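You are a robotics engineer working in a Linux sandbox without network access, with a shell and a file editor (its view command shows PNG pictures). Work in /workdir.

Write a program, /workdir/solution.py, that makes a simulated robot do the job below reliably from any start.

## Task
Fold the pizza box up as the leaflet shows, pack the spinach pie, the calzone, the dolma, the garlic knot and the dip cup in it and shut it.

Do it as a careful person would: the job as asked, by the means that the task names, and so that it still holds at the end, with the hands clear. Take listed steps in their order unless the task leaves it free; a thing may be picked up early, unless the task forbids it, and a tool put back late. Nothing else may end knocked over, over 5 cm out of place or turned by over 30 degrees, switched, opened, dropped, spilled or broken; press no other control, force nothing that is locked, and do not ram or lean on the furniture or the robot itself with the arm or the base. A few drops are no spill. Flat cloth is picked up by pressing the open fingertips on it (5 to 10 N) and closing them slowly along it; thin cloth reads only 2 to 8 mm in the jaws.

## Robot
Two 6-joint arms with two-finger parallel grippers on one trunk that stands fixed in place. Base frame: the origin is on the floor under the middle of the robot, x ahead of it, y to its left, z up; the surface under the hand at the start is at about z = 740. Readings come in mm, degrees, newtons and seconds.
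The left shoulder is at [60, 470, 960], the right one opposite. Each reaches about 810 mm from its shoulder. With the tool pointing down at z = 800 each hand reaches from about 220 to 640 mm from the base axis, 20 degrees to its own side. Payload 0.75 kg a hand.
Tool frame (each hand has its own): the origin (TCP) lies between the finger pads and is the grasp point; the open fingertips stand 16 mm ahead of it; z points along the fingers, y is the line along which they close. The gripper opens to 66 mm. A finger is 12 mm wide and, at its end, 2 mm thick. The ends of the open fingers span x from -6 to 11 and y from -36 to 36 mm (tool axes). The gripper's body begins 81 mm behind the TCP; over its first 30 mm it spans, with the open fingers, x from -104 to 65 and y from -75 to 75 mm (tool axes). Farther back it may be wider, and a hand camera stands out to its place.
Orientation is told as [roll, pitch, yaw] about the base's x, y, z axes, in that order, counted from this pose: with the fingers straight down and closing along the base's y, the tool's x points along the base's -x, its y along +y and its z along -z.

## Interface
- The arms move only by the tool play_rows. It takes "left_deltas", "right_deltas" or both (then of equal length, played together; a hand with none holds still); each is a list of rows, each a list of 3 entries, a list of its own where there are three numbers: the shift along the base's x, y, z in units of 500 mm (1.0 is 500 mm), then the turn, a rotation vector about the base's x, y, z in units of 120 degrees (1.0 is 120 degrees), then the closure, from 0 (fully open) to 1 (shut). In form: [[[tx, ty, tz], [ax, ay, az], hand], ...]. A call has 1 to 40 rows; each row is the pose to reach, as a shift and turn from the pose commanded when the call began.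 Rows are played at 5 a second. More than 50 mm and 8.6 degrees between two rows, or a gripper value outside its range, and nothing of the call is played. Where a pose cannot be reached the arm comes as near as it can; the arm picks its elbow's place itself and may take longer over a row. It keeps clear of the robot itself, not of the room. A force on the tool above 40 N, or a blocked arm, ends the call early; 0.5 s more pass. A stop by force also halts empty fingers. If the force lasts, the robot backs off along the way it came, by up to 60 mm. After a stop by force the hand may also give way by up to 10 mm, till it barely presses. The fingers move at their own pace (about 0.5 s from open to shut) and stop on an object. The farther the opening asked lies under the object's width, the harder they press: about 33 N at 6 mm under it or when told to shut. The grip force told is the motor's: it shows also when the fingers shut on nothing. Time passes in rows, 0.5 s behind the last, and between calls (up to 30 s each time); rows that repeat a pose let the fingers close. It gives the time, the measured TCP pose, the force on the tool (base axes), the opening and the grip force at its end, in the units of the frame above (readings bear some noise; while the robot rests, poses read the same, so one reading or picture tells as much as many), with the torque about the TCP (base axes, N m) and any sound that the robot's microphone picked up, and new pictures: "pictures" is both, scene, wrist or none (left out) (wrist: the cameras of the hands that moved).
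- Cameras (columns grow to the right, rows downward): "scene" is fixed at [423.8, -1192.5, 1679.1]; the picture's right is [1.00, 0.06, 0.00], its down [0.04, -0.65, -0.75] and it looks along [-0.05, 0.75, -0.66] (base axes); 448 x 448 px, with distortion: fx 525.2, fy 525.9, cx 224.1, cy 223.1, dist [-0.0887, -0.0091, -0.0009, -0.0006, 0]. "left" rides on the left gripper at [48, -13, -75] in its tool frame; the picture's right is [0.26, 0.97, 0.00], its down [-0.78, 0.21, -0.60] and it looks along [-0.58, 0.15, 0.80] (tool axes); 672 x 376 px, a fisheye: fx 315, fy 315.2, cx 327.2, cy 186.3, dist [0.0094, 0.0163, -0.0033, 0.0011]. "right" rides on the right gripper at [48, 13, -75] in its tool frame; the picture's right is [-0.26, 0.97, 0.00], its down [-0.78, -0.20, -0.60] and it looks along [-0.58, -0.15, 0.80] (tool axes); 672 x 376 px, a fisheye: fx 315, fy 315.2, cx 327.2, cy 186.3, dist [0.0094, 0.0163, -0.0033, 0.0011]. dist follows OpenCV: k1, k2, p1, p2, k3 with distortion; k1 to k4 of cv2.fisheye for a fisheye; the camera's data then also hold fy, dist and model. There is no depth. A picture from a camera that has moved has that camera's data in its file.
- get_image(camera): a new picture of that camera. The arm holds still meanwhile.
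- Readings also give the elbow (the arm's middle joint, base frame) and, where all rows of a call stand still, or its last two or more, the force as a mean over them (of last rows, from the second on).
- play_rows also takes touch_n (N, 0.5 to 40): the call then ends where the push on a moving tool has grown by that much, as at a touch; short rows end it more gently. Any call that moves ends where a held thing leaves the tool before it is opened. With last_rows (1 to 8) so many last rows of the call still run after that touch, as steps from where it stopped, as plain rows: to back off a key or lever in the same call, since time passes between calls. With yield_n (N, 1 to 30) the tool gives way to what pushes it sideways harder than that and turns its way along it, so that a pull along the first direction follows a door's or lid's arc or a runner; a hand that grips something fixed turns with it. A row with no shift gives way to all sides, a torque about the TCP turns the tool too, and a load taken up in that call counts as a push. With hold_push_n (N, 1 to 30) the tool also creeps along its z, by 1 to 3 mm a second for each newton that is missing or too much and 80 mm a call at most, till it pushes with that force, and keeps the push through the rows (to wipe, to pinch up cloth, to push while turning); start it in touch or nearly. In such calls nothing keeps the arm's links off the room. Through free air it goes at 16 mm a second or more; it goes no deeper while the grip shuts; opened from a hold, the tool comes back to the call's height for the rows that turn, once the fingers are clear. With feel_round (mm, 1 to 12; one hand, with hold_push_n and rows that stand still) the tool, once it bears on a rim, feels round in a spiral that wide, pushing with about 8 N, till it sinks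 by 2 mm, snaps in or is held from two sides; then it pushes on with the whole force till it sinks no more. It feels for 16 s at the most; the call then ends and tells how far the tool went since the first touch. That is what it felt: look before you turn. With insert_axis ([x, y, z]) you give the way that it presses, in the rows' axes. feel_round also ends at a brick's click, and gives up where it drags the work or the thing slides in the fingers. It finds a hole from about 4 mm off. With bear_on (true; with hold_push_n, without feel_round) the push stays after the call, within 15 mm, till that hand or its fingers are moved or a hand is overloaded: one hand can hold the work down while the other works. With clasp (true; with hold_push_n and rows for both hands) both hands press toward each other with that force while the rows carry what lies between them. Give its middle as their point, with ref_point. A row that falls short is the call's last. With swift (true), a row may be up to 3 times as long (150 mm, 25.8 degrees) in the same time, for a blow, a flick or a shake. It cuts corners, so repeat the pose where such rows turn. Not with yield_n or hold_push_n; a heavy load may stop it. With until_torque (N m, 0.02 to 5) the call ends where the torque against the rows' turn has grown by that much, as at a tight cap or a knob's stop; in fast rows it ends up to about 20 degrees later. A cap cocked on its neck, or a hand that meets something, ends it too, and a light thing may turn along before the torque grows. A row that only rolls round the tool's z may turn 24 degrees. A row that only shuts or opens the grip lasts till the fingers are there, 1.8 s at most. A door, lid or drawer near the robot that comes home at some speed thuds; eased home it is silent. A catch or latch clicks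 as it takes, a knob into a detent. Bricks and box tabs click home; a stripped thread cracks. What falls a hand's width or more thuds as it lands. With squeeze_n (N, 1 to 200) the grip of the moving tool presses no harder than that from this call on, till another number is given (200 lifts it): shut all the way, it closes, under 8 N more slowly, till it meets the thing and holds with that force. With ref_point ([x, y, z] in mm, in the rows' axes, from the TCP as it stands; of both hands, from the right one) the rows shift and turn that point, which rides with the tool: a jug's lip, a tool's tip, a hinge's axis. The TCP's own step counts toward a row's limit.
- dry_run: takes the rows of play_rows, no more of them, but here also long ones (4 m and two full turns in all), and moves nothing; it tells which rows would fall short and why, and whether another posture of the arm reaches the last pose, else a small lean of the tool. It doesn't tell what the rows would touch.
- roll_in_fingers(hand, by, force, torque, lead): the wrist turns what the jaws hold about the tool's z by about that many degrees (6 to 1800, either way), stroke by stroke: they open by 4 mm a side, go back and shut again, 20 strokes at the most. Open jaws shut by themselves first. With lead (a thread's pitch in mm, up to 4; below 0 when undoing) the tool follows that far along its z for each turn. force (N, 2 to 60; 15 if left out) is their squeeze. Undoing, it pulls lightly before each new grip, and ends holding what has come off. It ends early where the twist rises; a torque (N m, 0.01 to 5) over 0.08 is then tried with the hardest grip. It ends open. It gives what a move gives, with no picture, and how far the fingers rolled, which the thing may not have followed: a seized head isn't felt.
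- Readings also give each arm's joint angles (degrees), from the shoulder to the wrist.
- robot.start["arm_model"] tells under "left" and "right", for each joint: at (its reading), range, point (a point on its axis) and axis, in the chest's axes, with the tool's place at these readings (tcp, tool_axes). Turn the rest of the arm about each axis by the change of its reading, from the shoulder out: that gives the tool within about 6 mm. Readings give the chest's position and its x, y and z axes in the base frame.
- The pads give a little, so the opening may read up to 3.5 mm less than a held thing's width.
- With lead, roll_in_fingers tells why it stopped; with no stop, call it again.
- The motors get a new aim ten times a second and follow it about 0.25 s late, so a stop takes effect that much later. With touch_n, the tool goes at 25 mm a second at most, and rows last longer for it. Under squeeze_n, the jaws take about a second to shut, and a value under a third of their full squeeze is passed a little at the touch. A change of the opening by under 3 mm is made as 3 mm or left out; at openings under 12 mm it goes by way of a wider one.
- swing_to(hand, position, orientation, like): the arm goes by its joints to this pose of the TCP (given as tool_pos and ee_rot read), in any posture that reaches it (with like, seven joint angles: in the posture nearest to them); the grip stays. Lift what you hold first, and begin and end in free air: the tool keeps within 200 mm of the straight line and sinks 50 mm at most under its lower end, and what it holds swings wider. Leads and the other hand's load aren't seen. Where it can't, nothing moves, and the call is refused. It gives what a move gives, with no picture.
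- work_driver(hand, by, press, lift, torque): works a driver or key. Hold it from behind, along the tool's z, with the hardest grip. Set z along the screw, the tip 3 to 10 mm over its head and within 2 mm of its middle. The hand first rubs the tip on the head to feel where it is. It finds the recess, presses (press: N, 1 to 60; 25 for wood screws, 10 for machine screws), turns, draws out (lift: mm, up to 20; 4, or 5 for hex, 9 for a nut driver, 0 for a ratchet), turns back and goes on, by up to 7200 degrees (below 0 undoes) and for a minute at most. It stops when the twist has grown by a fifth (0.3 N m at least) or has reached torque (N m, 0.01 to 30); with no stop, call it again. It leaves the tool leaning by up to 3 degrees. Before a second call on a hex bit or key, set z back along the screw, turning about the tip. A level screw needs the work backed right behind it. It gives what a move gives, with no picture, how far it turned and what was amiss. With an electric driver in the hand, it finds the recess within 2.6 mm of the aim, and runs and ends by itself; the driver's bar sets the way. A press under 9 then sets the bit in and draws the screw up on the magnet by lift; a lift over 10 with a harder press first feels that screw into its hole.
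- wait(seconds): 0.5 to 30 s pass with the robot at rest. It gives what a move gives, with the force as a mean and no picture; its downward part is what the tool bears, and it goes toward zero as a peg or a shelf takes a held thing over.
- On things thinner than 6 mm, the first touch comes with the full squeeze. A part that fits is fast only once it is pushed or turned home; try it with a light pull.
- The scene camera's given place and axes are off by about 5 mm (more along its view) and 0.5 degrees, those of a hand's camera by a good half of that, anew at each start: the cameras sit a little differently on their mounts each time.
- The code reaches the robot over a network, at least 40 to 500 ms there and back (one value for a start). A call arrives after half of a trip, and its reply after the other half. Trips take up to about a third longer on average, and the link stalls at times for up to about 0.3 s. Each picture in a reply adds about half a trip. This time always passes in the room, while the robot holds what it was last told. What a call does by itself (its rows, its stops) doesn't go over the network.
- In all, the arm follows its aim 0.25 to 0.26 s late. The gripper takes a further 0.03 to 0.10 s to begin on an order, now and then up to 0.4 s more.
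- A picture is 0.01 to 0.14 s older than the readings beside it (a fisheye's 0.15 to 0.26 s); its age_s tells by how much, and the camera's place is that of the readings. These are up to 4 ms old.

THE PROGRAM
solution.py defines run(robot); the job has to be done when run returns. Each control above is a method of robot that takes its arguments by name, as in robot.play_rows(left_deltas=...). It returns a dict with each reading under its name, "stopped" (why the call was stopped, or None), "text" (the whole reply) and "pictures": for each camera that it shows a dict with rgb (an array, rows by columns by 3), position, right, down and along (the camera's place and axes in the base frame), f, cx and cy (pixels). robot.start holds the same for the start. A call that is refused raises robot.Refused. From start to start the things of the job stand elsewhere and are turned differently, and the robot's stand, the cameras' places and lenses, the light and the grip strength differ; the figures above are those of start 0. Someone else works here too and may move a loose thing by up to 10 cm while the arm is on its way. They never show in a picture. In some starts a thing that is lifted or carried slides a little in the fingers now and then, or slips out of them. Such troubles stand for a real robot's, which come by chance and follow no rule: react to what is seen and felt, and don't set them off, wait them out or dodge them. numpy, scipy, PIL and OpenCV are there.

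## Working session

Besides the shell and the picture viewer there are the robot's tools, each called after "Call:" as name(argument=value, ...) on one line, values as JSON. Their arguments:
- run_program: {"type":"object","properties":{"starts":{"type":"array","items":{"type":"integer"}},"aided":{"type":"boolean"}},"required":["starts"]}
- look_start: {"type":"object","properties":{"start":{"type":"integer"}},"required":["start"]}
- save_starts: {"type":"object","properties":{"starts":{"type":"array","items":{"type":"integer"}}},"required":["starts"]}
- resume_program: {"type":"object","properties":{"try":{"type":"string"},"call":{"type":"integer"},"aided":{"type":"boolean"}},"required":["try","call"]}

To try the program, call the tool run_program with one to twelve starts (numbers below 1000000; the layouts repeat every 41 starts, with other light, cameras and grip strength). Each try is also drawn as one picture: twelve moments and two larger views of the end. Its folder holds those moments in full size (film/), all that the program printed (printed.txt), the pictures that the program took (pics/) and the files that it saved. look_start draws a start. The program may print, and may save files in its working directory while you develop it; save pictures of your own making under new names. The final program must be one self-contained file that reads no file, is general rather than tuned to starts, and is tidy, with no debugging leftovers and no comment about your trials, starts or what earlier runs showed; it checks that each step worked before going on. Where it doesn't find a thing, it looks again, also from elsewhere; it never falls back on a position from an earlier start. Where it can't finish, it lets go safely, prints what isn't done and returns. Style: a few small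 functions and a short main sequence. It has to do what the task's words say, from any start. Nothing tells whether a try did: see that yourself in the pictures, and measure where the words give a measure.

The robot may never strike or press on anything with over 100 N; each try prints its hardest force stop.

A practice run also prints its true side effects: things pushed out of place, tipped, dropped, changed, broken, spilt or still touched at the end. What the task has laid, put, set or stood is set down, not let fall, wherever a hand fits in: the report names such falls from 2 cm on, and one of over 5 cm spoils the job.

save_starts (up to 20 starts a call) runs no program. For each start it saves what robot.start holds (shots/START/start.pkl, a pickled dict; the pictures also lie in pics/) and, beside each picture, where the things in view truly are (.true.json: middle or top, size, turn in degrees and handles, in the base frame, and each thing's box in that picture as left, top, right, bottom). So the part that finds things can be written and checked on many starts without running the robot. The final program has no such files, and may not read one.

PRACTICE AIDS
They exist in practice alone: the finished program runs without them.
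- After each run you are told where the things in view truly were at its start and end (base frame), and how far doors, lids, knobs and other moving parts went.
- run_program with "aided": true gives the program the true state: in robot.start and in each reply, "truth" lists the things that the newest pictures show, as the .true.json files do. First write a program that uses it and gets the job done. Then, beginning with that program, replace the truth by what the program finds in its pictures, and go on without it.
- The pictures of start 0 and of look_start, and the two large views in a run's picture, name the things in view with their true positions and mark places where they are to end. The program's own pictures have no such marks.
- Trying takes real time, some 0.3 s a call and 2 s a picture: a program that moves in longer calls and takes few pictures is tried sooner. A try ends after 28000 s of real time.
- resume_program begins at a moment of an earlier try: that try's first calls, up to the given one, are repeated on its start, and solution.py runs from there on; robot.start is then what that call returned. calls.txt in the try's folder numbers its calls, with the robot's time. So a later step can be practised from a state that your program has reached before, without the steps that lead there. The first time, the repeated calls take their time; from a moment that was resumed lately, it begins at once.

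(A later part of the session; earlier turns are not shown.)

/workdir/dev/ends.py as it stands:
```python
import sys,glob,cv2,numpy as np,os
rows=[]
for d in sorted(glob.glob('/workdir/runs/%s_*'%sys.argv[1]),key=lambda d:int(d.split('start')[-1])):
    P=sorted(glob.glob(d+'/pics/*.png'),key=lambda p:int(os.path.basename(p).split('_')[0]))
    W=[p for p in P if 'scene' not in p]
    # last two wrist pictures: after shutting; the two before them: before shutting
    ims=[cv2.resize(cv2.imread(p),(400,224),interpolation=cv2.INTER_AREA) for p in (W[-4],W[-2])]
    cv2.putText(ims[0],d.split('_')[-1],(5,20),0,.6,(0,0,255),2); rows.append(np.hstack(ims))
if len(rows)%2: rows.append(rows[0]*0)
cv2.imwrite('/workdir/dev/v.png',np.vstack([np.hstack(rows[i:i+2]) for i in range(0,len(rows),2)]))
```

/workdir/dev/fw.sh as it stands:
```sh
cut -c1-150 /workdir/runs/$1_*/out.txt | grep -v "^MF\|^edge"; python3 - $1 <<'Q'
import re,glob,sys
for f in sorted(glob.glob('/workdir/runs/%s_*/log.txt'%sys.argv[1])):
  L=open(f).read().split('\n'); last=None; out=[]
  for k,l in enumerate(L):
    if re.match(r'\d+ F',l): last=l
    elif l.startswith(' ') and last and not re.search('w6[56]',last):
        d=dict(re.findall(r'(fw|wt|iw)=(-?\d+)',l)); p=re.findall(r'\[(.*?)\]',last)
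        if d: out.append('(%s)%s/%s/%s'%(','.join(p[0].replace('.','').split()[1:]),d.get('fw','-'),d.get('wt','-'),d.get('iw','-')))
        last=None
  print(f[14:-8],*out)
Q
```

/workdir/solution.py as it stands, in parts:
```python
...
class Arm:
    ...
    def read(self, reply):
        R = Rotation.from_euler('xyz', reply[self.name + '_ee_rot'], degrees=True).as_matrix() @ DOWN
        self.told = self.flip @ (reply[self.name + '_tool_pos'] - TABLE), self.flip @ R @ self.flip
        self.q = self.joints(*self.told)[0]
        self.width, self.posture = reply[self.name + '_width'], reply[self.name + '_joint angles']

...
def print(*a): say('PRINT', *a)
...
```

Call:
resume_program(try="100_start7", call=265, aided=true)

```text
start 7: the program ran to its end; ended at 935 s after 63 calls; force stops 0; side effects: none; picture: runs/103_start7/film.png
truly, at the start (base frame, mm): pizza box middle [329.0, -4.0, 741.0], turned -159.0 degrees; spinach pie middle [297.0, 339.0, 751.0], turned -12.0 degrees; pizza box inside top [329.0, -6.0, 743.0], turned -159.0 degrees; calzone middle [447.0, 321.0, 751.0], turned 36.0 degrees; dolma middle [236.0, -330.0, 750.0], turned -56.0 degrees; garlic knot middle [285.0, -485.0, 751.0], turned 79.0 degrees; dip cup middle [531.0, 201.0, 752.0], turned -20.0 degrees; pizza box back wall middle [373.0, -117.0, 741.0], turned to -0.0 degrees (shut 90.0, open 0.0); pizza box right back ear middle [264.0, -159.0, 741.0], turned to 0.0 degrees (shut 90.0, open 0.0); pizza box lid middle [414.0, -226.0, 741.0], turned to 0.0 degrees (shut 90.0, open 0.0); pizza box right side middle [220.0, -46.0, 741.0], turned to 0.0 degrees (shut 90.0, open 0.0); pizza box right lid wing middle [316.0, -267.0, 741.0], turned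 to 0.0 degrees (shut 90.0, open 0.0); pizza box left back ear middle [480.0, -75.0, 741.0], turned to 0.0 degrees (shut 90.0, open 0.0); pizza box left lid wing middle [515.0, -190.0, 741.0], turned to 0.0 degrees (shut 90.0, open 0.0); pizza box left side middle [437.0, 38.0, 741.0], turned to 0.0 degrees (shut 90.0, open 0.0); pizza box wall top middle [275.0, 135.0, 741.0], turned to -0.0 degrees (shut 90.0, open 0.0)
truly, at the end (base frame, mm): pizza box middle [362.0, 151.0, 742.0], turned -178.0 degrees; spinach pie middle [404.0, 466.0, 751.0], turned -2.0 degrees; pizza box inside top [362.0, 149.0, 743.0], turned -178.0 degrees; calzone middle [323.0, 466.0, 751.0], turned -180.0 degrees; dolma middle [401.0, -435.0, 750.0], turned -89.0 degrees; garlic knot middle [285.0, -485.0, 751.0], turned 79.0 degrees; dip cup middle [484.0, 452.0, 752.0], turned 11.0 degrees; pizza box wall top middle [359.0, 244.0, 790.0], turned to 90.7 degrees (shut 90.0, open 0.0); pizza box front wall middle [358.0, 247.0, 766.0], turned to 89.4 degrees (shut 90.0, open 0.0); pizza box inner wall middle [359.0, 240.0, 766.0], turned to 88.5 degrees (shut 90.0, open 0.0); pizza box lid flap middle [376.0, -198.0, 742.0], turned to 0.3 degrees (shut 90.0, open 0.0); pizza box right side middle [271.0, 147.0, 766.0], turned to 90.5 degrees (shut 90.0, open 0.0); pizza box left side middle [454.0, 154.0, 766.0], turned to 90.1 degrees (shut 90.0, open 0.0); pizza box right lid wing middle [265.0, -94.0, 742.0], turned to 0.2 degrees (shut 90.0, open 0.0); pizza box lid middle [371.0, -87.0, 741.0], turned to 0.1 degrees (shut 90.0, open 0.0); pizza box right back ear middle [302.0, 57.0, 766.0], turned to 94.6 degrees (shut 90.0, open 0.0)
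truly, parts that move: pizza box back wall turns from 90 (shut) to 0 (open) degrees: -0 at the start, -0.1 to 0.2 on the way, -0.1 at the end; pizza box right back ear turns from 90 (shut) to 0 (open) degrees: 0 at the start, 0 to 94.7 on the way, 94.6 at the end; pizza box lid turns from 90 (shut) to 0 (open) degrees: 0 at the start, -0.1 to 0.1 on the way, 0.1 at the end; pizza box right side turns from 90 (shut) to 0 (open) degrees: 0 at the start, 0 to 90.5 on the way, 90.5 at the end; pizza box right lid wing turns from 90 (shut) to 0 (open) degrees: 0 at the start, 0 to 0.2 on the way, 0.2 at the end; pizza box left back ear turns from 90 (shut) to 0 (open) degrees: 0 at the start, 0 to 92.9 on the way, 92.9 at the end; pizza box left lid wing turns from 90 (shut) to 0 (open) degrees: 0 at the start, 0 to 0.4 on the way, 0.4 at the end; pizza box left side turns from 90 (shut) to 0 (open) degrees: 0 at the start, 0 to 90.1 on the way, 90.1 at the end
```

```bash
cd /workdir; sh dev/fw.sh 103
```

```text
265 == roll the front wall in
302 STOP stopped in row 3 (left hand): the held thing left the tool; the commanded pose is now the measured one
312 anchor left [ 2 -2 4.]
315 anchor right [ 1 5 14.]
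317 fit 518 0.001 [362 148 2.] [-0.9 -2.1 0.1] fw=87/90 wt=90/81 iw=90/98
317 == press the front wall home
326 fit 524 0.001 [362 149 2.] [-0.6 -1.7 0 ] fw=87/89 wt=90/91 iw=90/88
DONE
328 calls 74 s real
103_start7 (168,11)3/2/- (167,18)3/5/5 (165,25)5/9/9 (162,33)7/12/11 (158,39)8/14/13 (153,45)8/19/15 (146,51)4/41/15 (138,55)-/20/- (178,50)-/20/- (212,25)-/20/- (210,0)-/20/- (196,0)-/20/- (193,8)-/22/- (184,31)8/33/5 (167,52)17/40/7 (143,70)33/46/9 (132,73)49/45/9 (118,71)65/44/8 (106,62)77/50/10 (92,55)83/59/11 (86,51)83/68/12 (81,43)83/84/12 (78,36)82/91/18 (78,26)85/84/42 (80,18)88/97/44 (85,11)89/97/58 (85,3)89/97/60 (86,5)89/97/61 (95,4)90/71/101 (94,5)90/72/108 (94,5)90/72/108 (94,5)90/81/99 (93,75)90/81/98 (93,88)90/81/98 (91,80)90/81/98 (91,62)90/81/98 (91,53)90/81/98 (91,52)89/90/89 (92,80)89/91/88
```

```bash
cd /workdir; awk 'length>120{print FILENAME": "FNR}' src/*.py; cat src/[a-z]_*.py > solution.py; python3 -m pyflakes solution.py 2>&1 | head; python3 -c "import ast;ast.parse(open('solution.py').read())"; wc -l solution.py; cp -r src src_104; python3 -c "print([n%41 for n in (3001,3003,3005,3007,3009,3011,3013,3015,3017,3019,3021,3023)])"
```

```text
python3.13: No module named pyflakes
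1782 solution.py
[8, 10, 12, 14, 16, 18, 20, 22, 24, 26, 28, 30]
```

Call:
run_program(starts=[3001,3003,3005,3007,3009,3011,3013,3015,3017,3019,3021,3023])

```text
start 3001: the program ran to its end; ended at 1452 s after 482 calls; force stops 0; side effects: none; picture: runs/104_start3001/film.png
truly, at the start (base frame, mm): pizza box middle [334.0, 168.0, 741.0], turned 177.0 degrees; spinach pie middle [583.0, 336.0, 751.0], turned 62.0 degrees; pizza box inside top [334.0, 166.0, 743.0], turned 177.0 degrees; calzone middle [314.0, 450.0, 751.0], turned -105.0 degrees; dolma middle [249.0, -363.0, 750.0], turned 27.0 degrees; garlic knot middle [449.0, -274.0, 751.0], turned 41.0 degrees; dip cup middle [557.0, 116.0, 752.0], turned -94.0 degrees; pizza box lid middle [323.0, -69.0, 741.0], turned to 0.0 degrees (shut 90.0, open 0.0); pizza box left lid wing middle [429.0, -77.0, 741.0], turned to 0.0 degrees (shut 90.0, open 0.0); pizza box back wall middle [329.0, 47.0, 741.0], turned to -0.0 degrees (shut 90.0, open 0.0); pizza box right lid wing middle [217.0, -68.0, 741.0], turned to 0.0 degrees (shut 90.0, open 0.0); pizza box lid flap middle [318.0, -181.0, 741.0], turned to 0.0 degrees (shut 90.0, open 0.0); pizza box left back ear middle [444.0, 42.0, 741.0], turned to 0.0 degrees (shut 90.0, open 0.0); pizza box left front ear middle [456.0, 285.0, 741.0], turned to -0.0 degrees (shut 90.0, open 0.0); pizza box front wall middle [340.0, 289.0, 741.0], turned to -0.0 degrees (shut 90.0, open 0.0); pizza box wall top middle [341.0, 317.0, 741.0], turned to -0.0 degrees (shut 90.0, open 0.0)
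truly, at the end (base frame, mm): pizza box middle [404.0, 38.0, 741.0], turned -177.0 degrees; pizza box inside top [404.0, 36.0, 743.0], turned -177.0 degrees; pizza box wall top middle [399.0, 131.0, 791.0], turned to 89.9 degrees (shut 90.0, open 0.0); pizza box front wall middle [399.0, 134.0, 766.0], turned to 89.4 degrees (shut 90.0, open 0.0); pizza box inner wall middle [400.0, 127.0, 766.0], turned to 89.3 degrees (shut 90.0, open 0.0); pizza box lid flap middle [400.0, 123.0, 764.0], turned to 85.6 degrees (shut 90.0, open 0.0); pizza box back wall middle [409.0, -60.0, 766.0], turned to 87.8 degrees (shut 90.0, open 0.0); pizza box lid middle [405.0, 31.0, 787.0], turned to 94.2 degrees (shut 90.0, open 0.0)
truly, parts that move: pizza box lid turns from 90 (shut) to 0 (open) degrees: 0 at the start, -1.8 to 94.4 on the way, 94.2 at the end; pizza box left lid wing turns from 90 (shut) to 0 (open) degrees: 0 at the start, 0 to 162.5 on the way, 96.8 at the end; pizza box back wall turns from 90 (shut) to 0 (open) degrees: -0 at the start, -2.9 to 90.7 on the way, 87.8 at the end; pizza box right lid wing turns from 90 (shut) to 0 (open) degrees: 0 at the start, 0 to 163.8 on the way, 97.6 at the end; pizza box lid flap turns from 90 (shut) to 0 (open) degrees: 0 at the start, 0 to 120.5 on the way, 85.6 at the end; pizza box left back ear turns from 90 (shut) to 0 (open) degrees: 0 at the start, -75 to 156.8 on the way, 89.9 at the end; pizza box left front ear turns from 90 (shut) to 0 (open) degrees: -0 at the start, -75 to 146.2 on the way, 89.6 at the end; pizza box front wall turns from 90 (shut) to 0 (open) degrees: -0 at the start, -0 to 90.6 on the way, 89.4 at the end

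start 3003: the program ran to its end; ended at 1537 s after 526 calls; force stops 0; side effects: none; picture: runs/104_start3003/film.png
truly, at the start (base frame, mm): pizza box middle [324.0, -11.0, 741.0], turned -149.0 degrees; spinach pie middle [342.0, 233.0, 751.0], turned -12.0 degrees; pizza box inside top [325.0, -13.0, 743.0], turned -149.0 degrees; calzone middle [482.0, 317.0, 751.0], turned -69.0 degrees; dolma middle [238.0, -278.0, 750.0], turned 97.0 degrees; garlic knot middle [418.0, -456.0, 751.0], turned -29.0 degrees; dip cup middle [504.0, 147.0, 752.0], turned -90.0 degrees; pizza box left front ear middle [361.0, 153.0, 741.0], turned to -0.0 degrees (shut 90.0, open 0.0); pizza box right back ear middle [287.0, -174.0, 741.0], turned to 0.0 degrees (shut 90.0, open 0.0); pizza box front wall middle [262.0, 93.0, 741.0], turned to -0.0 degrees (shut 90.0, open 0.0); pizza box wall top middle [248.0, 117.0, 741.0], turned to -0.0 degrees (shut 90.0, open 0.0); pizza box left side middle [424.0, 48.0, 741.0], turned to 0.0 degrees (shut 90.0, open 0.0); pizza box back wall middle [387.0, -115.0, 741.0], turned to -0.0 degrees (shut 90.0, open 0.0); pizza box inner wall middle [234.0, 140.0, 741.0], turned to 0.0 degrees (shut 90.0, open 0.0); pizza box right lid wing middle [357.0, -272.0, 741.0], turned to 0.0 degrees (shut 90.0, open 0.0); pizza box right side middle [225.0, -71.0, 741.0], turned to 0.0 degrees (shut 90.0, open 0.0)
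truly, at the end (base frame, mm): pizza box middle [394.0, 19.0, 741.0], turned -177.0 degrees; pizza box inside top [394.0, 18.0, 743.0], turned -177.0 degrees; pizza box wall top middle [388.0, 113.0, 791.0], turned to 87.1 degrees (shut 90.0, open 0.0); pizza box front wall middle [388.0, 116.0, 766.0], turned to 89.4 degrees (shut 90.0, open 0.0); pizza box inner wall middle [389.0, 109.0, 767.0], turned to 92.0 degrees (shut 90.0, open 0.0); pizza box lid flap middle [389.0, 105.0, 766.0], turned to 86.1 degrees (shut 90.0, open 0.0); pizza box back wall middle [399.0, -78.0, 766.0], turned to 87.8 degrees (shut 90.0, open 0.0)
truly, parts that move: pizza box left front ear turns from 90 (shut) to 0 (open) degrees: -0 at the start, -73.6 to 147.2 on the way, 89.6 at the end; pizza box right back ear turns from 90 (shut) to 0 (open) degrees: 0 at the start, -62.6 to 158.1 on the way, 90 at the end; pizza box front wall turns from 90 (shut) to 0 (open) degrees: -0 at the start, -0 to 90.6 on the way, 89.4 at the end; pizza box wall top turns from 90 (shut) to 0 (open) degrees: -0 at the start, -0 to 97.4 on the way, 87.1 at the end; pizza box left side turns from 90 (shut) to 0 (open) degrees: 0 at the start, 0 to 159.3 on the way, 90.2 at the end; pizza box back wall turns from 90 (shut) to 0 (open) degrees: -0 at the start, -4.6 to 90.7 on the way, 87.8 at the end; pizza box inner wall turns from 90 (shut) to 0 (open) degrees: 0 at the start, 0 to 110.3 on the way, 92 at the end; pizza box right lid wing turns from 90 (shut) to 0 (open) degrees: 0 at the start, 0 to 159.7 on the way, 95 at the end

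start 3005: the program ran to its end; ended at 1559 s after 498 calls; force stops 0; side effects: none; picture: runs/104_start3005/film.png
truly, at the start (base frame, mm): pizza box middle [384.0, 61.0, 741.0], turned -171.0 degrees; spinach pie middle [249.0, 341.0, 751.0], turned -58.0 degrees; pizza box inside top [385.0, 59.0, 743.0], turned -171.0 degrees; calzone middle [626.0, 306.0, 751.0], turned 12.0 degrees; dolma middle [325.0, -419.0, 750.0], turned 70.0 degrees; garlic knot middle [259.0, -406.0, 751.0], turned 44.0 degrees; dip cup middle [492.0, 283.0, 752.0], turned -177.0 degrees; pizza box wall top middle [361.0, 208.0, 741.0], turned to -0.0 degrees (shut 90.0, open 0.0); pizza box front wall middle [365.0, 181.0, 741.0], turned to -0.0 degrees (shut 90.0, open 0.0); pizza box inner wall middle [356.0, 235.0, 741.0], turned to 0.0 degrees (shut 90.0, open 0.0); pizza box right back ear middle [289.0, -77.0, 741.0], turned to 0.0 degrees (shut 90.0, open 0.0); pizza box left front ear middle [479.0, 200.0, 741.0], turned to -0.0 degrees (shut 90.0, open 0.0); pizza box back wall middle [404.0, -59.0, 741.0], turned to -0.0 degrees (shut 90.0, open 0.0); pizza box right front ear middle [250.0, 163.0, 741.0], turned to -0.0 degrees (shut 90.0, open 0.0); pizza box right lid wing middle [318.0, -194.0, 741.0], turned to 0.0 degrees (shut 90.0, open 0.0); pizza box lid middle [422.0, -173.0, 741.0], turned to 0.0 degrees (shut 90.0, open 0.0)
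truly, at the end (base frame, mm): pizza box middle [403.0, 29.0, 741.0], turned -178.0 degrees; pizza box wall top middle [399.0, 122.0, 791.0], turned to 89.2 degrees (shut 90.0, open 0.0); pizza box front wall middle [399.0, 126.0, 766.0], turned to 89.4 degrees (shut 90.0, open 0.0); pizza box inner wall middle [399.0, 118.0, 766.0], turned to 90.0 degrees (shut 90.0, open 0.0); pizza box lid flap middle [400.0, 114.0, 764.0], turned to 86.0 degrees (shut 90.0, open 0.0); pizza box back wall middle [407.0, -69.0, 766.0], turned to 88.2 degrees (shut 90.0, open 0.0)
truly, parts that move: pizza box wall top turns from 90 (shut) to 0 (open) degrees: -0 at the start, -0 to 98 on the way, 89.2 at the end; pizza box front wall turns from 90 (shut) to 0 (open) degrees: -0 at the start, -0 to 90.6 on the way, 89.4 at the end; pizza box inner wall turns from 90 (shut) to 0 (open) degrees: 0 at the start, -0.7 to 109.3 on the way, 90 at the end; pizza box right back ear turns from 90 (shut) to 0 (open) degrees: 0 at the start, -63.3 to 157.6 on the way, 90 at the end; pizza box left front ear turns from 90 (shut) to 0 (open) degrees: -0 at the start, -74.6 to 148.4 on the way, 89.6 at the end; pizza box back wall turns from 90 (shut) to 0 (open) degrees: -0 at the start, -3.9 to 90.7 on the way, 88.2 at the end; pizza box right front ear turns from 90 (shut) to 0 (open) degrees: -0 at the start, -63.4 to 148.7 on the way, 89.6 at the end; pizza box right lid wing turns from 90 (shut) to 0 (open) degrees: 0 at the start, 0 to 161.8 on the way, 96.3 at the end

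start 3007: the program ran to its end; ended at 1514 s after 527 calls; force stops 0; side effects: none; picture: runs/104_start3007/film.png
truly, at the start (base frame, mm): pizza box middle [260.0, -4.0, 741.0], turned 163.0 degrees; spinach pie middle [329.0, 370.0, 751.0], turned 160.0 degrees; pizza box inside top [260.0, -6.0, 743.0], turned 163.0 degrees; calzone middle [419.0, 217.0, 751.0], turned -58.0 degrees; dolma middle [280.0, -402.0, 750.0], turned -136.0 degrees; garlic knot middle [334.0, -511.0, 751.0], turned -165.0 degrees; dip cup middle [227.0, 317.0, 752.0], turned -99.0 degrees; pizza box left back ear middle [336.0, -154.0, 741.0], turned to 0.0 degrees (shut 90.0, open 0.0); pizza box left lid wing middle [292.0, -265.0, 741.0], turned to 0.0 degrees (shut 90.0, open 0.0); pizza box inner wall middle [311.0, 165.0, 741.0], turned to 0.0 degrees (shut 90.0, open 0.0); pizza box wall top middle [303.0, 138.0, 741.0], turned to -0.0 degrees (shut 90.0, open 0.0); pizza box front wall middle [295.0, 112.0, 741.0], turned to -0.0 degrees (shut 90.0, open 0.0); pizza box left side middle [371.0, -38.0, 741.0], turned to 0.0 degrees (shut 90.0, open 0.0); pizza box back wall middle [225.0, -120.0, 741.0], turned to -0.0 degrees (shut 90.0, open 0.0); pizza box right front ear middle [185.0, 146.0, 741.0], turned to -0.0 degrees (shut 90.0, open 0.0); pizza box left front ear middle [407.0, 79.0, 741.0], turned to -0.0 degrees (shut 90.0, open 0.0)
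truly, at the end (base frame, mm): pizza box middle [391.0, 21.0, 741.0], turned -177.0 degrees; pizza box inside top [391.0, 19.0, 743.0], turned -177.0 degrees; pizza box wall top middle [385.0, 114.0, 791.0], turned to 88.5 degrees (shut 90.0, open 0.0); pizza box front wall middle [385.0, 117.0, 766.0], turned to 89.4 degrees (shut 90.0, open 0.0); pizza box inner wall middle [386.0, 110.0, 767.0], turned to 90.6 degrees (shut 90.0, open 0.0); pizza box lid flap middle [386.0, 106.0, 764.0], turned to 85.3 degrees (shut 90.0, open 0.0); pizza box back wall middle [396.0, -77.0, 766.0], turned to 87.6 degrees (shut 90.0, open 0.0)
truly, parts that move: pizza box left back ear turns from 90 (shut) to 0 (open) degrees: 0 at the start, -72.8 to 157 on the way, 89.5 at the end; pizza box left lid wing turns from 90 (shut) to 0 (open) degrees: 0 at the start, 0 to 165.3 on the way, 98.3 at the end; pizza box inner wall turns from 90 (shut) to 0 (open) degrees: 0 at the start, 0 to 109.9 on the way, 90.6 at the end; pizza box wall top turns from 90 (shut) to 0 (open) degrees: -0 at the start, -0 to 97.7 on the way, 88.5 at the end; pizza box front wall turns from 90 (shut) to 0 (open) degrees: -0 at the start, -0 to 90.6 on the way, 89.4 at the end; pizza box left side turns from 90 (shut) to 0 (open) degrees: 0 at the start, 0 to 159.1 on the way, 89.9 at the end; pizza box back wall turns from 90 (shut) to 0 (open) degrees: -0 at the start, -3.2 to 90.7 on the way, 87.6 at the end; pizza box right front ear turns from 90 (shut) to 0 (open) degrees: -0 at the start, -63.5 to 146.7 on the way, 89.6 at the end

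start 3009: the program ran to its end; ended at 1610 s after 577 calls; force stops 0; side effects: none; picture: runs/104_start3009/film.png
truly, at the start (base frame, mm): pizza box middle [264.0, 84.0, 741.0], turned 171.0 degrees; spinach pie middle [300.0, 414.0, 751.0], turned 173.0 degrees; pizza box inside top [263.0, 83.0, 743.0], turned 171.0 degrees; calzone middle [526.0, 278.0, 751.0], turned 51.0 degrees; dolma middle [438.0, -219.0, 750.0], turned -84.0 degrees; garlic knot middle [301.0, -360.0, 751.0], turned 60.0 degrees; dip cup middle [436.0, 434.0, 752.0], turned 51.0 degrees; pizza box back wall middle [245.0, -35.0, 741.0], turned to -0.0 degrees (shut 90.0, open 0.0); pizza box left back ear middle [360.0, -52.0, 741.0], turned to 0.0 degrees (shut 90.0, open 0.0); pizza box left side middle [378.0, 67.0, 741.0], turned to 0.0 degrees (shut 90.0, open 0.0); pizza box lid middle [228.0, -150.0, 741.0], turned to 0.0 degrees (shut 90.0, open 0.0); pizza box left lid wing middle [333.0, -169.0, 741.0], turned to 0.0 degrees (shut 90.0, open 0.0); pizza box right side middle [149.0, 102.0, 741.0], turned to 0.0 degrees (shut 90.0, open 0.0); pizza box front wall middle [282.0, 204.0, 741.0], turned to -0.0 degrees (shut 90.0, open 0.0); pizza box left front ear middle [397.0, 188.0, 741.0], turned to -0.0 degrees (shut 90.0, open 0.0); pizza box wall top middle [286.0, 232.0, 741.0], turned to -0.0 degrees (shut 90.0, open 0.0)
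truly, at the end (base frame, mm): pizza box middle [403.0, 32.0, 741.0], turned -178.0 degrees; pizza box wall top middle [399.0, 125.0, 791.0], turned to 90.2 degrees (shut 90.0, open 0.0); pizza box front wall middle [398.0, 128.0, 766.0], turned to 89.4 degrees (shut 90.0, open 0.0); pizza box lid flap middle [399.0, 117.0, 764.0], turned to 85.5 degrees (shut 90.0, open 0.0); pizza box back wall middle [407.0, -66.0, 766.0], turned to 87.8 degrees (shut 90.0, open 0.0)
truly, parts that move: pizza box back wall turns from 90 (shut) to 0 (open) degrees: -0 at the start, -3.5 to 90.7 on the way, 87.8 at the end; pizza box left back ear turns from 90 (shut) to 0 (open) degrees: 0 at the start, -72.7 to 156.3 on the way, 89.6 at the end; pizza box left side turns from 90 (shut) to 0 (open) degrees: 0 at the start, 0 to 159 on the way, 90.1 at the end; pizza box lid turns from 90 (shut) to 0 (open) degrees: 0 at the start, -2.5 to 94.2 on the way, 94.2 at the end; pizza box left lid wing turns from 90 (shut) to 0 (open) degrees: 0 at the start, -0.1 to 160.1 on the way, 94.6 at the end; pizza box right side turns from 90 (shut) to 0 (open) degrees: 0 at the start, 0 to 156.3 on the way, 89.8 at the end; pizza box front wall turns from 90 (shut) to 0 (open) degrees: -0 at the start, -0 to 90.5 on the way, 89.4 at the end; pizza box left front ear turns from 90 (shut) to 0 (open) degrees: -0 at the start, -72.7 to 147 on the way, 89.6 at the end

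start 3011: the program ran to its end; ended at 1568 s after 541 calls; force stops 0; side effects: none; picture: runs/104_start3011/film.png
truly, at the start (base frame, mm): pizza box middle [323.0, -1.0, 741.0], turned -178.0 degrees; spinach pie middle [406.0, 321.0, 751.0], turned -44.0 degrees; pizza box inside top [323.0, -2.0, 743.0], turned -178.0 degrees; calzone middle [240.0, 374.0, 751.0], turned -152.0 degrees; dolma middle [417.0, -403.0, 750.0], turned 75.0 degrees; garlic knot middle [303.0, -433.0, 751.0], turned 19.0 degrees; dip cup middle [542.0, -91.0, 752.0], turned 115.0 degrees; pizza box left front ear middle [434.0, 127.0, 741.0], turned to -0.0 degrees (shut 90.0, open 0.0); pizza box lid middle [333.0, -238.0, 741.0], turned to 0.0 degrees (shut 90.0, open 0.0); pizza box front wall middle [318.0, 121.0, 741.0], turned to -0.0 degrees (shut 90.0, open 0.0); pizza box wall top middle [317.0, 148.0, 741.0], turned to -0.0 degrees (shut 90.0, open 0.0); pizza box inner wall middle [315.0, 176.0, 741.0], turned to 0.0 degrees (shut 90.0, open 0.0); pizza box left lid wing middle [439.0, -236.0, 741.0], turned to 0.0 degrees (shut 90.0, open 0.0); pizza box left side middle [439.0, 4.0, 741.0], turned to 0.0 degrees (shut 90.0, open 0.0); pizza box back wall middle [328.0, -122.0, 741.0], turned to -0.0 degrees (shut 90.0, open 0.0); pizza box right lid wing middle [227.0, -245.0, 741.0], turned to 0.0 degrees (shut 90.0, open 0.0)
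truly, at the end (base frame, mm): pizza box middle [400.0, 28.0, 741.0], turned -178.0 degrees; pizza box inside top [400.0, 26.0, 743.0], turned -178.0 degrees; pizza box wall top middle [396.0, 121.0, 791.0], turned to 90.1 degrees (shut 90.0, open 0.0); pizza box front wall middle [396.0, 125.0, 766.0], turned to 89.4 degrees (shut 90.0, open 0.0); pizza box inner wall middle [397.0, 118.0, 766.0], turned to 89.0 degrees (shut 90.0, open 0.0); pizza box lid flap middle [397.0, 113.0, 764.0], turned to 86.1 degrees (shut 90.0, open 0.0); pizza box back wall middle [404.0, -69.0, 766.0], turned to 88.3 degrees (shut 90.0, open 0.0)
truly, parts that move: pizza box left front ear turns from 90 (shut) to 0 (open) degrees: -0 at the start, -71 to 148.9 on the way, 89.6 at the end; pizza box lid turns from 90 (shut) to 0 (open) degrees: 0 at the start, -1.5 to 94.4 on the way, 93.8 at the end; pizza box front wall turns from 90 (shut) to 0 (open) degrees: -0 at the start, -0 to 90.5 on the way, 89.4 at the end; pizza box wall top turns from 90 (shut) to 0 (open) degrees: -0 at the start, -0 to 97.9 on the way, 90.1 at the end; pizza box inner wall turns from 90 (shut) to 0 (open) degrees: 0 at the start, 0 to 110.6 on the way, 89 at the end; pizza box left lid wing turns from 90 (shut) to 0 (open) degrees: 0 at the start, 0 to 160 on the way, 94.9 at the end; pizza box left side turns from 90 (shut) to 0 (open) degrees: 0 at the start, 0 to 158.5 on the way, 90.3 at the end; pizza box back wall turns from 90 (shut) to 0 (open) degrees: -0 at the start, -2.4 to 90.7 on the way, 88.3 at the end

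start 3013: the program ran to its end; ended at 1406 s after 501 calls; force stops 0; side effects: none; picture: runs/104_start3013/film.png
truly, at the start (base frame, mm): pizza box middle [352.0, 89.0, 741.0], turned 168.0 degrees; spinach pie middle [237.0, 382.0, 751.0], turned 140.0 degrees; pizza box inside top [351.0, 88.0, 743.0], turned 168.0 degrees; calzone middle [571.0, 422.0, 751.0], turned 2.0 degrees; dolma middle [272.0, -393.0, 750.0], turned 149.0 degrees; garlic knot middle [373.0, -366.0, 751.0], turned 60.0 degrees; dip cup middle [582.0, 213.0, 752.0], turned -93.0 degrees; pizza box lid middle [303.0, -143.0, 741.0], turned to 0.0 degrees (shut 90.0, open 0.0); pizza box back wall middle [327.0, -29.0, 741.0], turned to -0.0 degrees (shut 90.0, open 0.0); pizza box left lid wing middle [407.0, -168.0, 741.0], turned to 0.0 degrees (shut 90.0, open 0.0); pizza box left back ear middle [441.0, -52.0, 741.0], turned to 0.0 degrees (shut 90.0, open 0.0); pizza box right lid wing middle [199.0, -125.0, 741.0], turned to 0.0 degrees (shut 90.0, open 0.0); pizza box inner wall middle [388.0, 262.0, 741.0], turned to 0.0 degrees (shut 90.0, open 0.0); pizza box lid flap middle [281.0, -252.0, 741.0], turned to 0.0 degrees (shut 90.0, open 0.0); pizza box right back ear middle [214.0, -5.0, 741.0], turned to 0.0 degrees (shut 90.0, open 0.0); pizza box wall top middle [382.0, 235.0, 741.0], turned to -0.0 degrees (shut 90.0, open 0.0)
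truly, at the end (base frame, mm): pizza box middle [402.0, 24.0, 741.0], turned -177.0 degrees; pizza box inside top [402.0, 22.0, 743.0], turned -177.0 degrees; pizza box wall top middle [398.0, 117.0, 791.0], turned to 89.6 degrees (shut 90.0, open 0.0); pizza box front wall middle [397.0, 121.0, 766.0], turned to 89.4 degrees (shut 90.0, open 0.0); pizza box lid flap middle [398.0, 109.0, 764.0], turned to 85.3 degrees (shut 90.0, open 0.0); pizza box back wall middle [406.0, -74.0, 766.0], turned to 87.6 degrees (shut 90.0, open 0.0)
truly, parts that move: pizza box lid turns from 90 (shut) to 0 (open) degrees: 0 at the start, -1.5 to 94.4 on the way, 94.4 at the end; pizza box back wall turns from 90 (shut) to 0 (open) degrees: -0 at the start, -6.8 to 90.7 on the way, 87.6 at the end; pizza box left lid wing turns from 90 (shut) to 0 (open) degrees: 0 at the start, 0 to 164.2 on the way, 97.3 at the end; pizza box left back ear turns from 90 (shut) to 0 (open) degrees: 0 at the start, -74.2 to 156.7 on the way, 89.6 at the end; pizza box right lid wing turns from 90 (shut) to 0 (open) degrees: 0 at the start, 0 to 159.8 on the way, 94.8 at the end; pizza box inner wall turns from 90 (shut) to 0 (open) degrees: 0 at the start, 0 to 109.2 on the way, 89.5 at the end; pizza box lid flap turns from 90 (shut) to 0 (open) degrees: 0 at the start, 0 to 122.2 on the way, 85.3 at the end; pizza box right back ear turns from 90 (shut) to 0 (open) degrees: 0 at the start, -62.7 to 157.7 on the way, 89.6 at the end

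start 3015: the program ran to its end; ended at 1520 s after 543 calls; force stops 0; side effects: none; picture: runs/104_start3015/film.png
truly, at the start (base frame, mm): pizza box middle [337.0, -55.0, 741.0], turned -150.0 degrees; spinach pie middle [256.0, 244.0, 751.0], turned -11.0 degrees; pizza box inside top [338.0, -56.0, 743.0], turned -150.0 degrees; calzone middle [442.0, 188.0, 751.0], turned 18.0 degrees; dolma middle [503.0, -453.0, 750.0], turned 53.0 degrees; garlic knot middle [320.0, -520.0, 751.0], turned -42.0 degrees; dip cup middle [519.0, 348.0, 752.0], turned 131.0 degrees; pizza box left front ear middle [376.0, 110.0, 741.0], turned to -0.0 degrees (shut 90.0, open 0.0); pizza box right back ear middle [298.0, -217.0, 741.0], turned to 0.0 degrees (shut 90.0, open 0.0); pizza box front wall middle [276.0, 50.0, 741.0], turned to -0.0 degrees (shut 90.0, open 0.0); pizza box wall top middle [262.0, 74.0, 741.0], turned to -0.0 degrees (shut 90.0, open 0.0); pizza box back wall middle [398.0, -159.0, 741.0], turned to -0.0 degrees (shut 90.0, open 0.0); pizza box inner wall middle [248.0, 98.0, 741.0], turned to 0.0 degrees (shut 90.0, open 0.0); pizza box right side middle [237.0, -113.0, 741.0], turned to 0.0 degrees (shut 90.0, open 0.0); pizza box left side middle [438.0, 4.0, 741.0], turned to 0.0 degrees (shut 90.0, open 0.0); pizza box right lid wing middle [367.0, -316.0, 741.0], turned to 0.0 degrees (shut 90.0, open 0.0)
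truly, at the end (base frame, mm): pizza box middle [398.0, 16.0, 741.0], turned -177.0 degrees; pizza box inside top [398.0, 15.0, 743.0], turned -177.0 degrees; pizza box wall top middle [393.0, 110.0, 791.0], turned to 89.1 degrees (shut 90.0, open 0.0); pizza box front wall middle [393.0, 113.0, 766.0], turned to 89.4 degrees (shut 90.0, open 0.0); pizza box inner wall middle [393.0, 106.0, 766.0], turned to 90.0 degrees (shut 90.0, open 0.0); pizza box lid flap middle [393.0, 102.0, 765.0], turned to 86.1 degrees (shut 90.0, open 0.0); pizza box back wall middle [403.0, -81.0, 766.0], turned to 88.0 degrees (shut 90.0, open 0.0)
truly, parts that move: pizza box left front ear turns from 90 (shut) to 0 (open) degrees: -0 at the start, -73.7 to 148.4 on the way, 89.6 at the end; pizza box right back ear turns from 90 (shut) to 0 (open) degrees: 0 at the start, -64.9 to 157.7 on the way, 90 at the end; pizza box front wall turns from 90 (shut) to 0 (open) degrees: -0 at the start, -0 to 90.6 on the way, 89.4 at the end; pizza box wall top turns from 90 (shut) to 0 (open) degrees: -0 at the start, -0 to 97.9 on the way, 89.1 at the end; pizza box back wall turns from 90 (shut) to 0 (open) degrees: -0 at the start, -4.5 to 90.7 on the way, 88 at the end; pizza box inner wall turns from 90 (shut) to 0 (open) degrees: 0 at the start, 0 to 110.6 on the way, 90 at the end; pizza box right side turns from 90 (shut) to 0 (open) degrees: 0 at the start, 0 to 156.6 on the way, 90.2 at the end; pizza box left side turns from 90 (shut) to 0 (open) degrees: 0 at the start, 0 to 159.3 on the way, 90.3 at the end

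start 3017: the program ran to its end; ended at 1581 s after 497 calls; force stops 0; side effects: none; picture: runs/104_start3017/film.png
truly, at the start (base frame, mm): pizza box middle [338.0, 3.0, 741.0], turned -176.0 degrees; spinach pie middle [594.0, 204.0, 751.0], turned -177.0 degrees; pizza box inside top [338.0, 2.0, 743.0], turned -176.0 degrees; calzone middle [335.0, 340.0, 751.0], turned -44.0 degrees; dolma middle [416.0, -483.0, 750.0], turned -39.0 degrees; garlic knot middle [267.0, -501.0, 751.0], turned -155.0 degrees; dip cup middle [440.0, 287.0, 752.0], turned 163.0 degrees; pizza box inner wall middle [324.0, 179.0, 741.0], turned to 0.0 degrees (shut 90.0, open 0.0); pizza box wall top middle [327.0, 152.0, 741.0], turned to -0.0 degrees (shut 90.0, open 0.0); pizza box front wall middle [329.0, 124.0, 741.0], turned to -0.0 degrees (shut 90.0, open 0.0); pizza box left front ear middle [444.0, 134.0, 741.0], turned to -0.0 degrees (shut 90.0, open 0.0); pizza box right front ear middle [213.0, 116.0, 741.0], turned to -0.0 degrees (shut 90.0, open 0.0); pizza box left side middle [454.0, 12.0, 741.0], turned to 0.0 degrees (shut 90.0, open 0.0); pizza box lid middle [357.0, -233.0, 741.0], turned to 0.0 degrees (shut 90.0, open 0.0); pizza box back wall middle [348.0, -118.0, 741.0], turned to -0.0 degrees (shut 90.0, open 0.0); pizza box right side middle [222.0, -6.0, 741.0], turned to 0.0 degrees (shut 90.0, open 0.0)
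truly, at the end (base frame, mm): pizza box middle [387.0, 25.0, 741.0], turned -177.0 degrees; pizza box wall top middle [382.0, 118.0, 791.0], turned to 89.3 degrees (shut 90.0, open 0.0); pizza box front wall middle [382.0, 122.0, 766.0], turned to 89.4 degrees (shut 90.0, open 0.0); pizza box lid flap middle [382.0, 110.0, 764.0], turned to 85.5 degrees (shut 90.0, open 0.0); pizza box back wall middle [392.0, -72.0, 766.0], turned to 87.8 degrees (shut 90.0, open 0.0)
truly, parts that move: pizza box inner wall turns from 90 (shut) to 0 (open) degrees: 0 at the start, 0 to 109.3 on the way, 89.9 at the end; pizza box wall top turns from 90 (shut) to 0 (open) degrees: -0 at the start, -0 to 97.5 on the way, 89.3 at the end; pizza box front wall turns from 90 (shut) to 0 (open) degrees: -0 at the start, -0 to 90.6 on the way, 89.4 at the end; pizza box left front ear turns from 90 (shut) to 0 (open) degrees: -0 at the start, -74.6 to 147.9 on the way, 89.6 at the end; pizza box right front ear turns from 90 (shut) to 0 (open) degrees: -0 at the start, -69.2 to 147.3 on the way, 89.6 at the end; pizza box left side turns from 90 (shut) to 0 (open) degrees: 0 at the start, 0 to 159.6 on the way, 90 at the end; pizza box lid turns from 90 (shut) to 0 (open) degrees: 0 at the start, -1.6 to 94.2 on the way, 94.2 at the end; pizza box back wall turns from 90 (shut) to 0 (open) degrees: -0 at the start, -3.9 to 90.7 on the way, 87.8 at the end

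start 3019: the program ran to its end; ended at 1555 s after 537 calls; force stops 1, the hardest at 40 N; side effects: none; picture: runs/104_start3019/film.png
truly, at the start (base frame, mm): pizza box middle [344.0, 2.0, 741.0], turned 171.0 degrees; spinach pie middle [369.0, 322.0, 751.0], turned -104.0 degrees; pizza box inside top [343.0, 0.0, 743.0], turned 171.0 degrees; calzone middle [551.0, 204.0, 751.0], turned -75.0 degrees; dolma middle [442.0, -488.0, 750.0], turned 177.0 degrees; garlic knot middle [518.0, -376.0, 751.0], turned 139.0 degrees; dip cup middle [235.0, 278.0, 752.0], turned 90.0 degrees; pizza box inner wall middle [372.0, 176.0, 741.0], turned to 0.0 degrees (shut 90.0, open 0.0); pizza box wall top middle [367.0, 149.0, 741.0], turned to -0.0 degrees (shut 90.0, open 0.0); pizza box front wall middle [363.0, 121.0, 741.0], turned to -0.0 degrees (shut 90.0, open 0.0); pizza box right front ear middle [249.0, 141.0, 741.0], turned to -0.0 degrees (shut 90.0, open 0.0); pizza box left front ear middle [478.0, 104.0, 741.0], turned to -0.0 degrees (shut 90.0, open 0.0); pizza box right back ear middle [210.0, -99.0, 741.0], turned to 0.0 degrees (shut 90.0, open 0.0); pizza box back wall middle [324.0, -118.0, 741.0], turned to -0.0 degrees (shut 90.0, open 0.0); pizza box right lid wing middle [200.0, -219.0, 741.0], turned to 0.0 degrees (shut 90.0, open 0.0); pizza box lid middle [306.0, -233.0, 741.0], turned to 0.0 degrees (shut 90.0, open 0.0)
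truly, at the end (base frame, mm): pizza box middle [396.0, 26.0, 741.0], turned -177.0 degrees; pizza box inside top [396.0, 24.0, 743.0], turned -177.0 degrees; pizza box wall top middle [390.0, 119.0, 791.0], turned to 89.8 degrees (shut 90.0, open 0.0); pizza box front wall middle [390.0, 123.0, 766.0], turned to 89.4 degrees (shut 90.0, open 0.0); pizza box lid flap middle [391.0, 111.0, 764.0], turned to 85.7 degrees (shut 90.0, open 0.0); pizza box back wall middle [402.0, -71.0, 766.0], turned to 88.0 degrees (shut 90.0, open 0.0)
truly, parts that move: pizza box inner wall turns from 90 (shut) to 0 (open) degrees: 0 at the start, 0 to 109.7 on the way, 89.4 at the end; pizza box wall top turns from 90 (shut) to 0 (open) degrees: -0 at the start, -0 to 97.8 on the way, 89.8 at the end; pizza box front wall turns from 90 (shut) to 0 (open) degrees: -0 at the start, -0 to 90.6 on the way, 89.4 at the end; pizza box right front ear turns from 90 (shut) to 0 (open) degrees: -0 at the start, -63.7 to 147.7 on the way, 89.6 at the end; pizza box left front ear turns from 90 (shut) to 0 (open) degrees: -0 at the start, -70.3 to 148.5 on the way, 89.6 at the end; pizza box right back ear turns from 90 (shut) to 0 (open) degrees: 0 at the start, -63.6 to 158.3 on the way, 90 at the end; pizza box back wall turns from 90 (shut) to 0 (open) degrees: -0 at the start, -2.8 to 90.7 on the way, 88 at the end; pizza box right lid wing turns from 90 (shut) to 0 (open) degrees: 0 at the start, 0 to 160.9 on the way, 95.5 at the end
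bring the blank within reach: stopped in row 3 (right hand): the force on the tool passed its limit at 40 N (the readings are from after the stop); the commanded pose is now the measured one

start 3021: the program ran to its end; ended at 1474 s after 512 calls; force stops 0; side effects: none; picture: runs/104_start3021/film.png
truly, at the start (base frame, mm): pizza box middle [322.0, 146.0, 741.0], turned -170.0 degrees; spinach pie middle [336.0, 447.0, 751.0], turned -128.0 degrees; pizza box inside top [322.0, 144.0, 743.0], turned -170.0 degrees; calzone middle [476.0, 452.0, 751.0], turned -85.0 degrees; dolma middle [254.0, -352.0, 750.0], turned 119.0 degrees; garlic knot middle [506.0, -232.0, 751.0], turned 76.0 degrees; dip cup middle [505.0, 256.0, 752.0], turned 21.0 degrees; pizza box left front ear middle [415.0, 287.0, 741.0], turned to -0.0 degrees (shut 90.0, open 0.0); pizza box inner wall middle [291.0, 320.0, 741.0], turned to 0.0 degrees (shut 90.0, open 0.0); pizza box wall top middle [296.0, 293.0, 741.0], turned to -0.0 degrees (shut 90.0, open 0.0); pizza box front wall middle [301.0, 266.0, 741.0], turned to -0.0 degrees (shut 90.0, open 0.0); pizza box right back ear middle [229.0, 7.0, 741.0], turned to 0.0 degrees (shut 90.0, open 0.0); pizza box back wall middle [343.0, 27.0, 741.0], turned to -0.0 degrees (shut 90.0, open 0.0); pizza box right lid wing middle [260.0, -109.0, 741.0], turned to 0.0 degrees (shut 90.0, open 0.0); pizza box lid middle [364.0, -87.0, 741.0], turned to 0.0 degrees (shut 90.0, open 0.0); pizza box left side middle [437.0, 167.0, 741.0], turned to 0.0 degrees (shut 90.0, open 0.0)
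truly, at the end (base frame, mm): pizza box middle [404.0, 24.0, 741.0], turned -178.0 degrees; pizza box wall top middle [400.0, 117.0, 791.0], turned to 89.9 degrees (shut 90.0, open 0.0); pizza box front wall middle [400.0, 121.0, 766.0], turned to 89.4 degrees (shut 90.0, open 0.0); pizza box inner wall middle [400.0, 114.0, 766.0], turned to 89.3 degrees (shut 90.0, open 0.0); pizza box lid flap middle [400.0, 109.0, 764.0], turned to 85.8 degrees (shut 90.0, open 0.0); pizza box back wall middle [408.0, -73.0, 766.0], turned to 88.0 degrees (shut 90.0, open 0.0)
truly, parts that move: pizza box left front ear turns from 90 (shut) to 0 (open) degrees: -0 at the start, -74.7 to 148.4 on the way, 89.6 at the end; pizza box inner wall turns from 90 (shut) to 0 (open) degrees: 0 at the start, 0 to 109.4 on the way, 89.3 at the end; pizza box wall top turns from 90 (shut) to 0 (open) degrees: -0 at the start, -0 to 97.6 on the way, 89.9 at the end; pizza box front wall turns from 90 (shut) to 0 (open) degrees: -0 at the start, -0 to 90.6 on the way, 89.4 at the end; pizza box right back ear turns from 90 (shut) to 0 (open) degrees: 0 at the start, -61.3 to 158.1 on the way, 90 at the end; pizza box back wall turns from 90 (shut) to 0 (open) degrees: -0 at the start, -2.6 to 90.7 on the way, 88 at the end; pizza box right lid wing turns from 90 (shut) to 0 (open) degrees: 0 at the start, 0 to 160.4 on the way, 95.3 at the end; pizza box lid turns from 90 (shut) to 0 (open) degrees: 0 at the start, -1.5 to 94 on the way, 94 at the end

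start 3023: the program ran to its end; ended at 1799 s after 578 calls; force stops 0; side effects: none; picture: runs/104_start3023/film.png
truly, at the start (base frame, mm): pizza box middle [378.0, 35.0, 741.0], turned 149.0 degrees; spinach pie middle [536.0, 315.0, 751.0], turned -144.0 degrees; pizza box inside top [377.0, 34.0, 743.0], turned 149.0 degrees; calzone middle [355.0, 295.0, 751.0], turned 27.0 degrees; dolma middle [309.0, -400.0, 750.0], turned -174.0 degrees; garlic knot middle [531.0, -451.0, 751.0], turned 41.0 degrees; dip cup middle [330.0, 426.0, 752.0], turned 33.0 degrees; pizza box right front ear middle [341.0, 200.0, 741.0], turned to -0.0 degrees (shut 90.0, open 0.0); pizza box front wall middle [440.0, 140.0, 741.0], turned to -0.0 degrees (shut 90.0, open 0.0); pizza box wall top middle [454.0, 164.0, 741.0], turned to -0.0 degrees (shut 90.0, open 0.0); pizza box inner wall middle [468.0, 187.0, 741.0], turned to 0.0 degrees (shut 90.0, open 0.0); pizza box right side middle [278.0, 95.0, 741.0], turned to 0.0 degrees (shut 90.0, open 0.0); pizza box back wall middle [316.0, -69.0, 741.0], turned to -0.0 degrees (shut 90.0, open 0.0); pizza box left front ear middle [540.0, 81.0, 741.0], turned to -0.0 degrees (shut 90.0, open 0.0); pizza box right back ear middle [216.0, -9.0, 741.0], turned to 0.0 degrees (shut 90.0, open 0.0); pizza box lid middle [257.0, -169.0, 741.0], turned to 0.0 degrees (shut 90.0, open 0.0)
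truly, at the end (base frame, mm): pizza box middle [395.0, 27.0, 741.0], turned -178.0 degrees; pizza box inside top [395.0, 25.0, 743.0], turned -178.0 degrees; pizza box wall top middle [391.0, 121.0, 790.0], turned to 90.6 degrees (shut 90.0, open 0.0); pizza box front wall middle [391.0, 124.0, 766.0], turned to 89.4 degrees (shut 90.0, open 0.0); pizza box inner wall middle [391.0, 117.0, 766.0], turned to 88.5 degrees (shut 90.0, open 0.0); pizza box lid flap middle [392.0, 112.0, 764.0], turned to 86.1 degrees (shut 90.0, open 0.0); pizza box back wall middle [399.0, -70.0, 766.0], turned to 88.3 degrees (shut 90.0, open 0.0)
truly, parts that move: pizza box right front ear turns from 90 (shut) to 0 (open) degrees: -0 at the start, -67.6 to 147.9 on the way, 89.6 at the end; pizza box front wall turns from 90 (shut) to 0 (open) degrees: -0 at the start, -0 to 90.6 on the way, 89.4 at the end; pizza box wall top turns from 90 (shut) to 0 (open) degrees: -0 at the start, -0 to 97.6 on the way, 90.6 at the end; pizza box inner wall turns from 90 (shut) to 0 (open) degrees: 0 at the start, 0 to 109.7 on the way, 88.5 at the end; pizza box right side turns from 90 (shut) to 0 (open) degrees: 0 at the start, 0 to 157.4 on the way, 91 at the end; pizza box back wall turns from 90 (shut) to 0 (open) degrees: -0 at the start, -2.8 to 90.7 on the way, 88.3 at the end; pizza box left front ear turns from 90 (shut) to 0 (open) degrees: -0 at the start, -74.9 to 148.9 on the way, 89.6 at the end; pizza box right back ear turns from 90 (shut) to 0 (open) degrees: 0 at the start, -67.6 to 157.7 on the way, 90 at the end
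```

```bash
cd /workdir; cp solution.py final_104.py; for d in runs/104_*; do echo "$d: $(cat $d/printed.txt | cut -c1-160 | tr '\n' '|') thuds: $(grep -c -i thud $d/calls.txt)"; done; python3 dev/ends.py 104
```

```text
runs/104_start3001:  thuds: 0
runs/104_start3003:  thuds: 0
runs/104_start3005:  thuds: 0
runs/104_start3007:  thuds: 0
runs/104_start3009:  thuds: 0
runs/104_start3011:  thuds: 0
runs/104_start3013:  thuds: 0
runs/104_start3015:  thuds: 0
runs/104_start3017:  thuds: 0
runs/104_start3019: bring the blank within reach: stopped in row 3 (right hand): the force on the tool passed its limit at 40 N (the readings are from after the stop); the commande| thuds: 0
runs/104_start3021:  thuds: 0
runs/104_start3023:  thuds: 0
```

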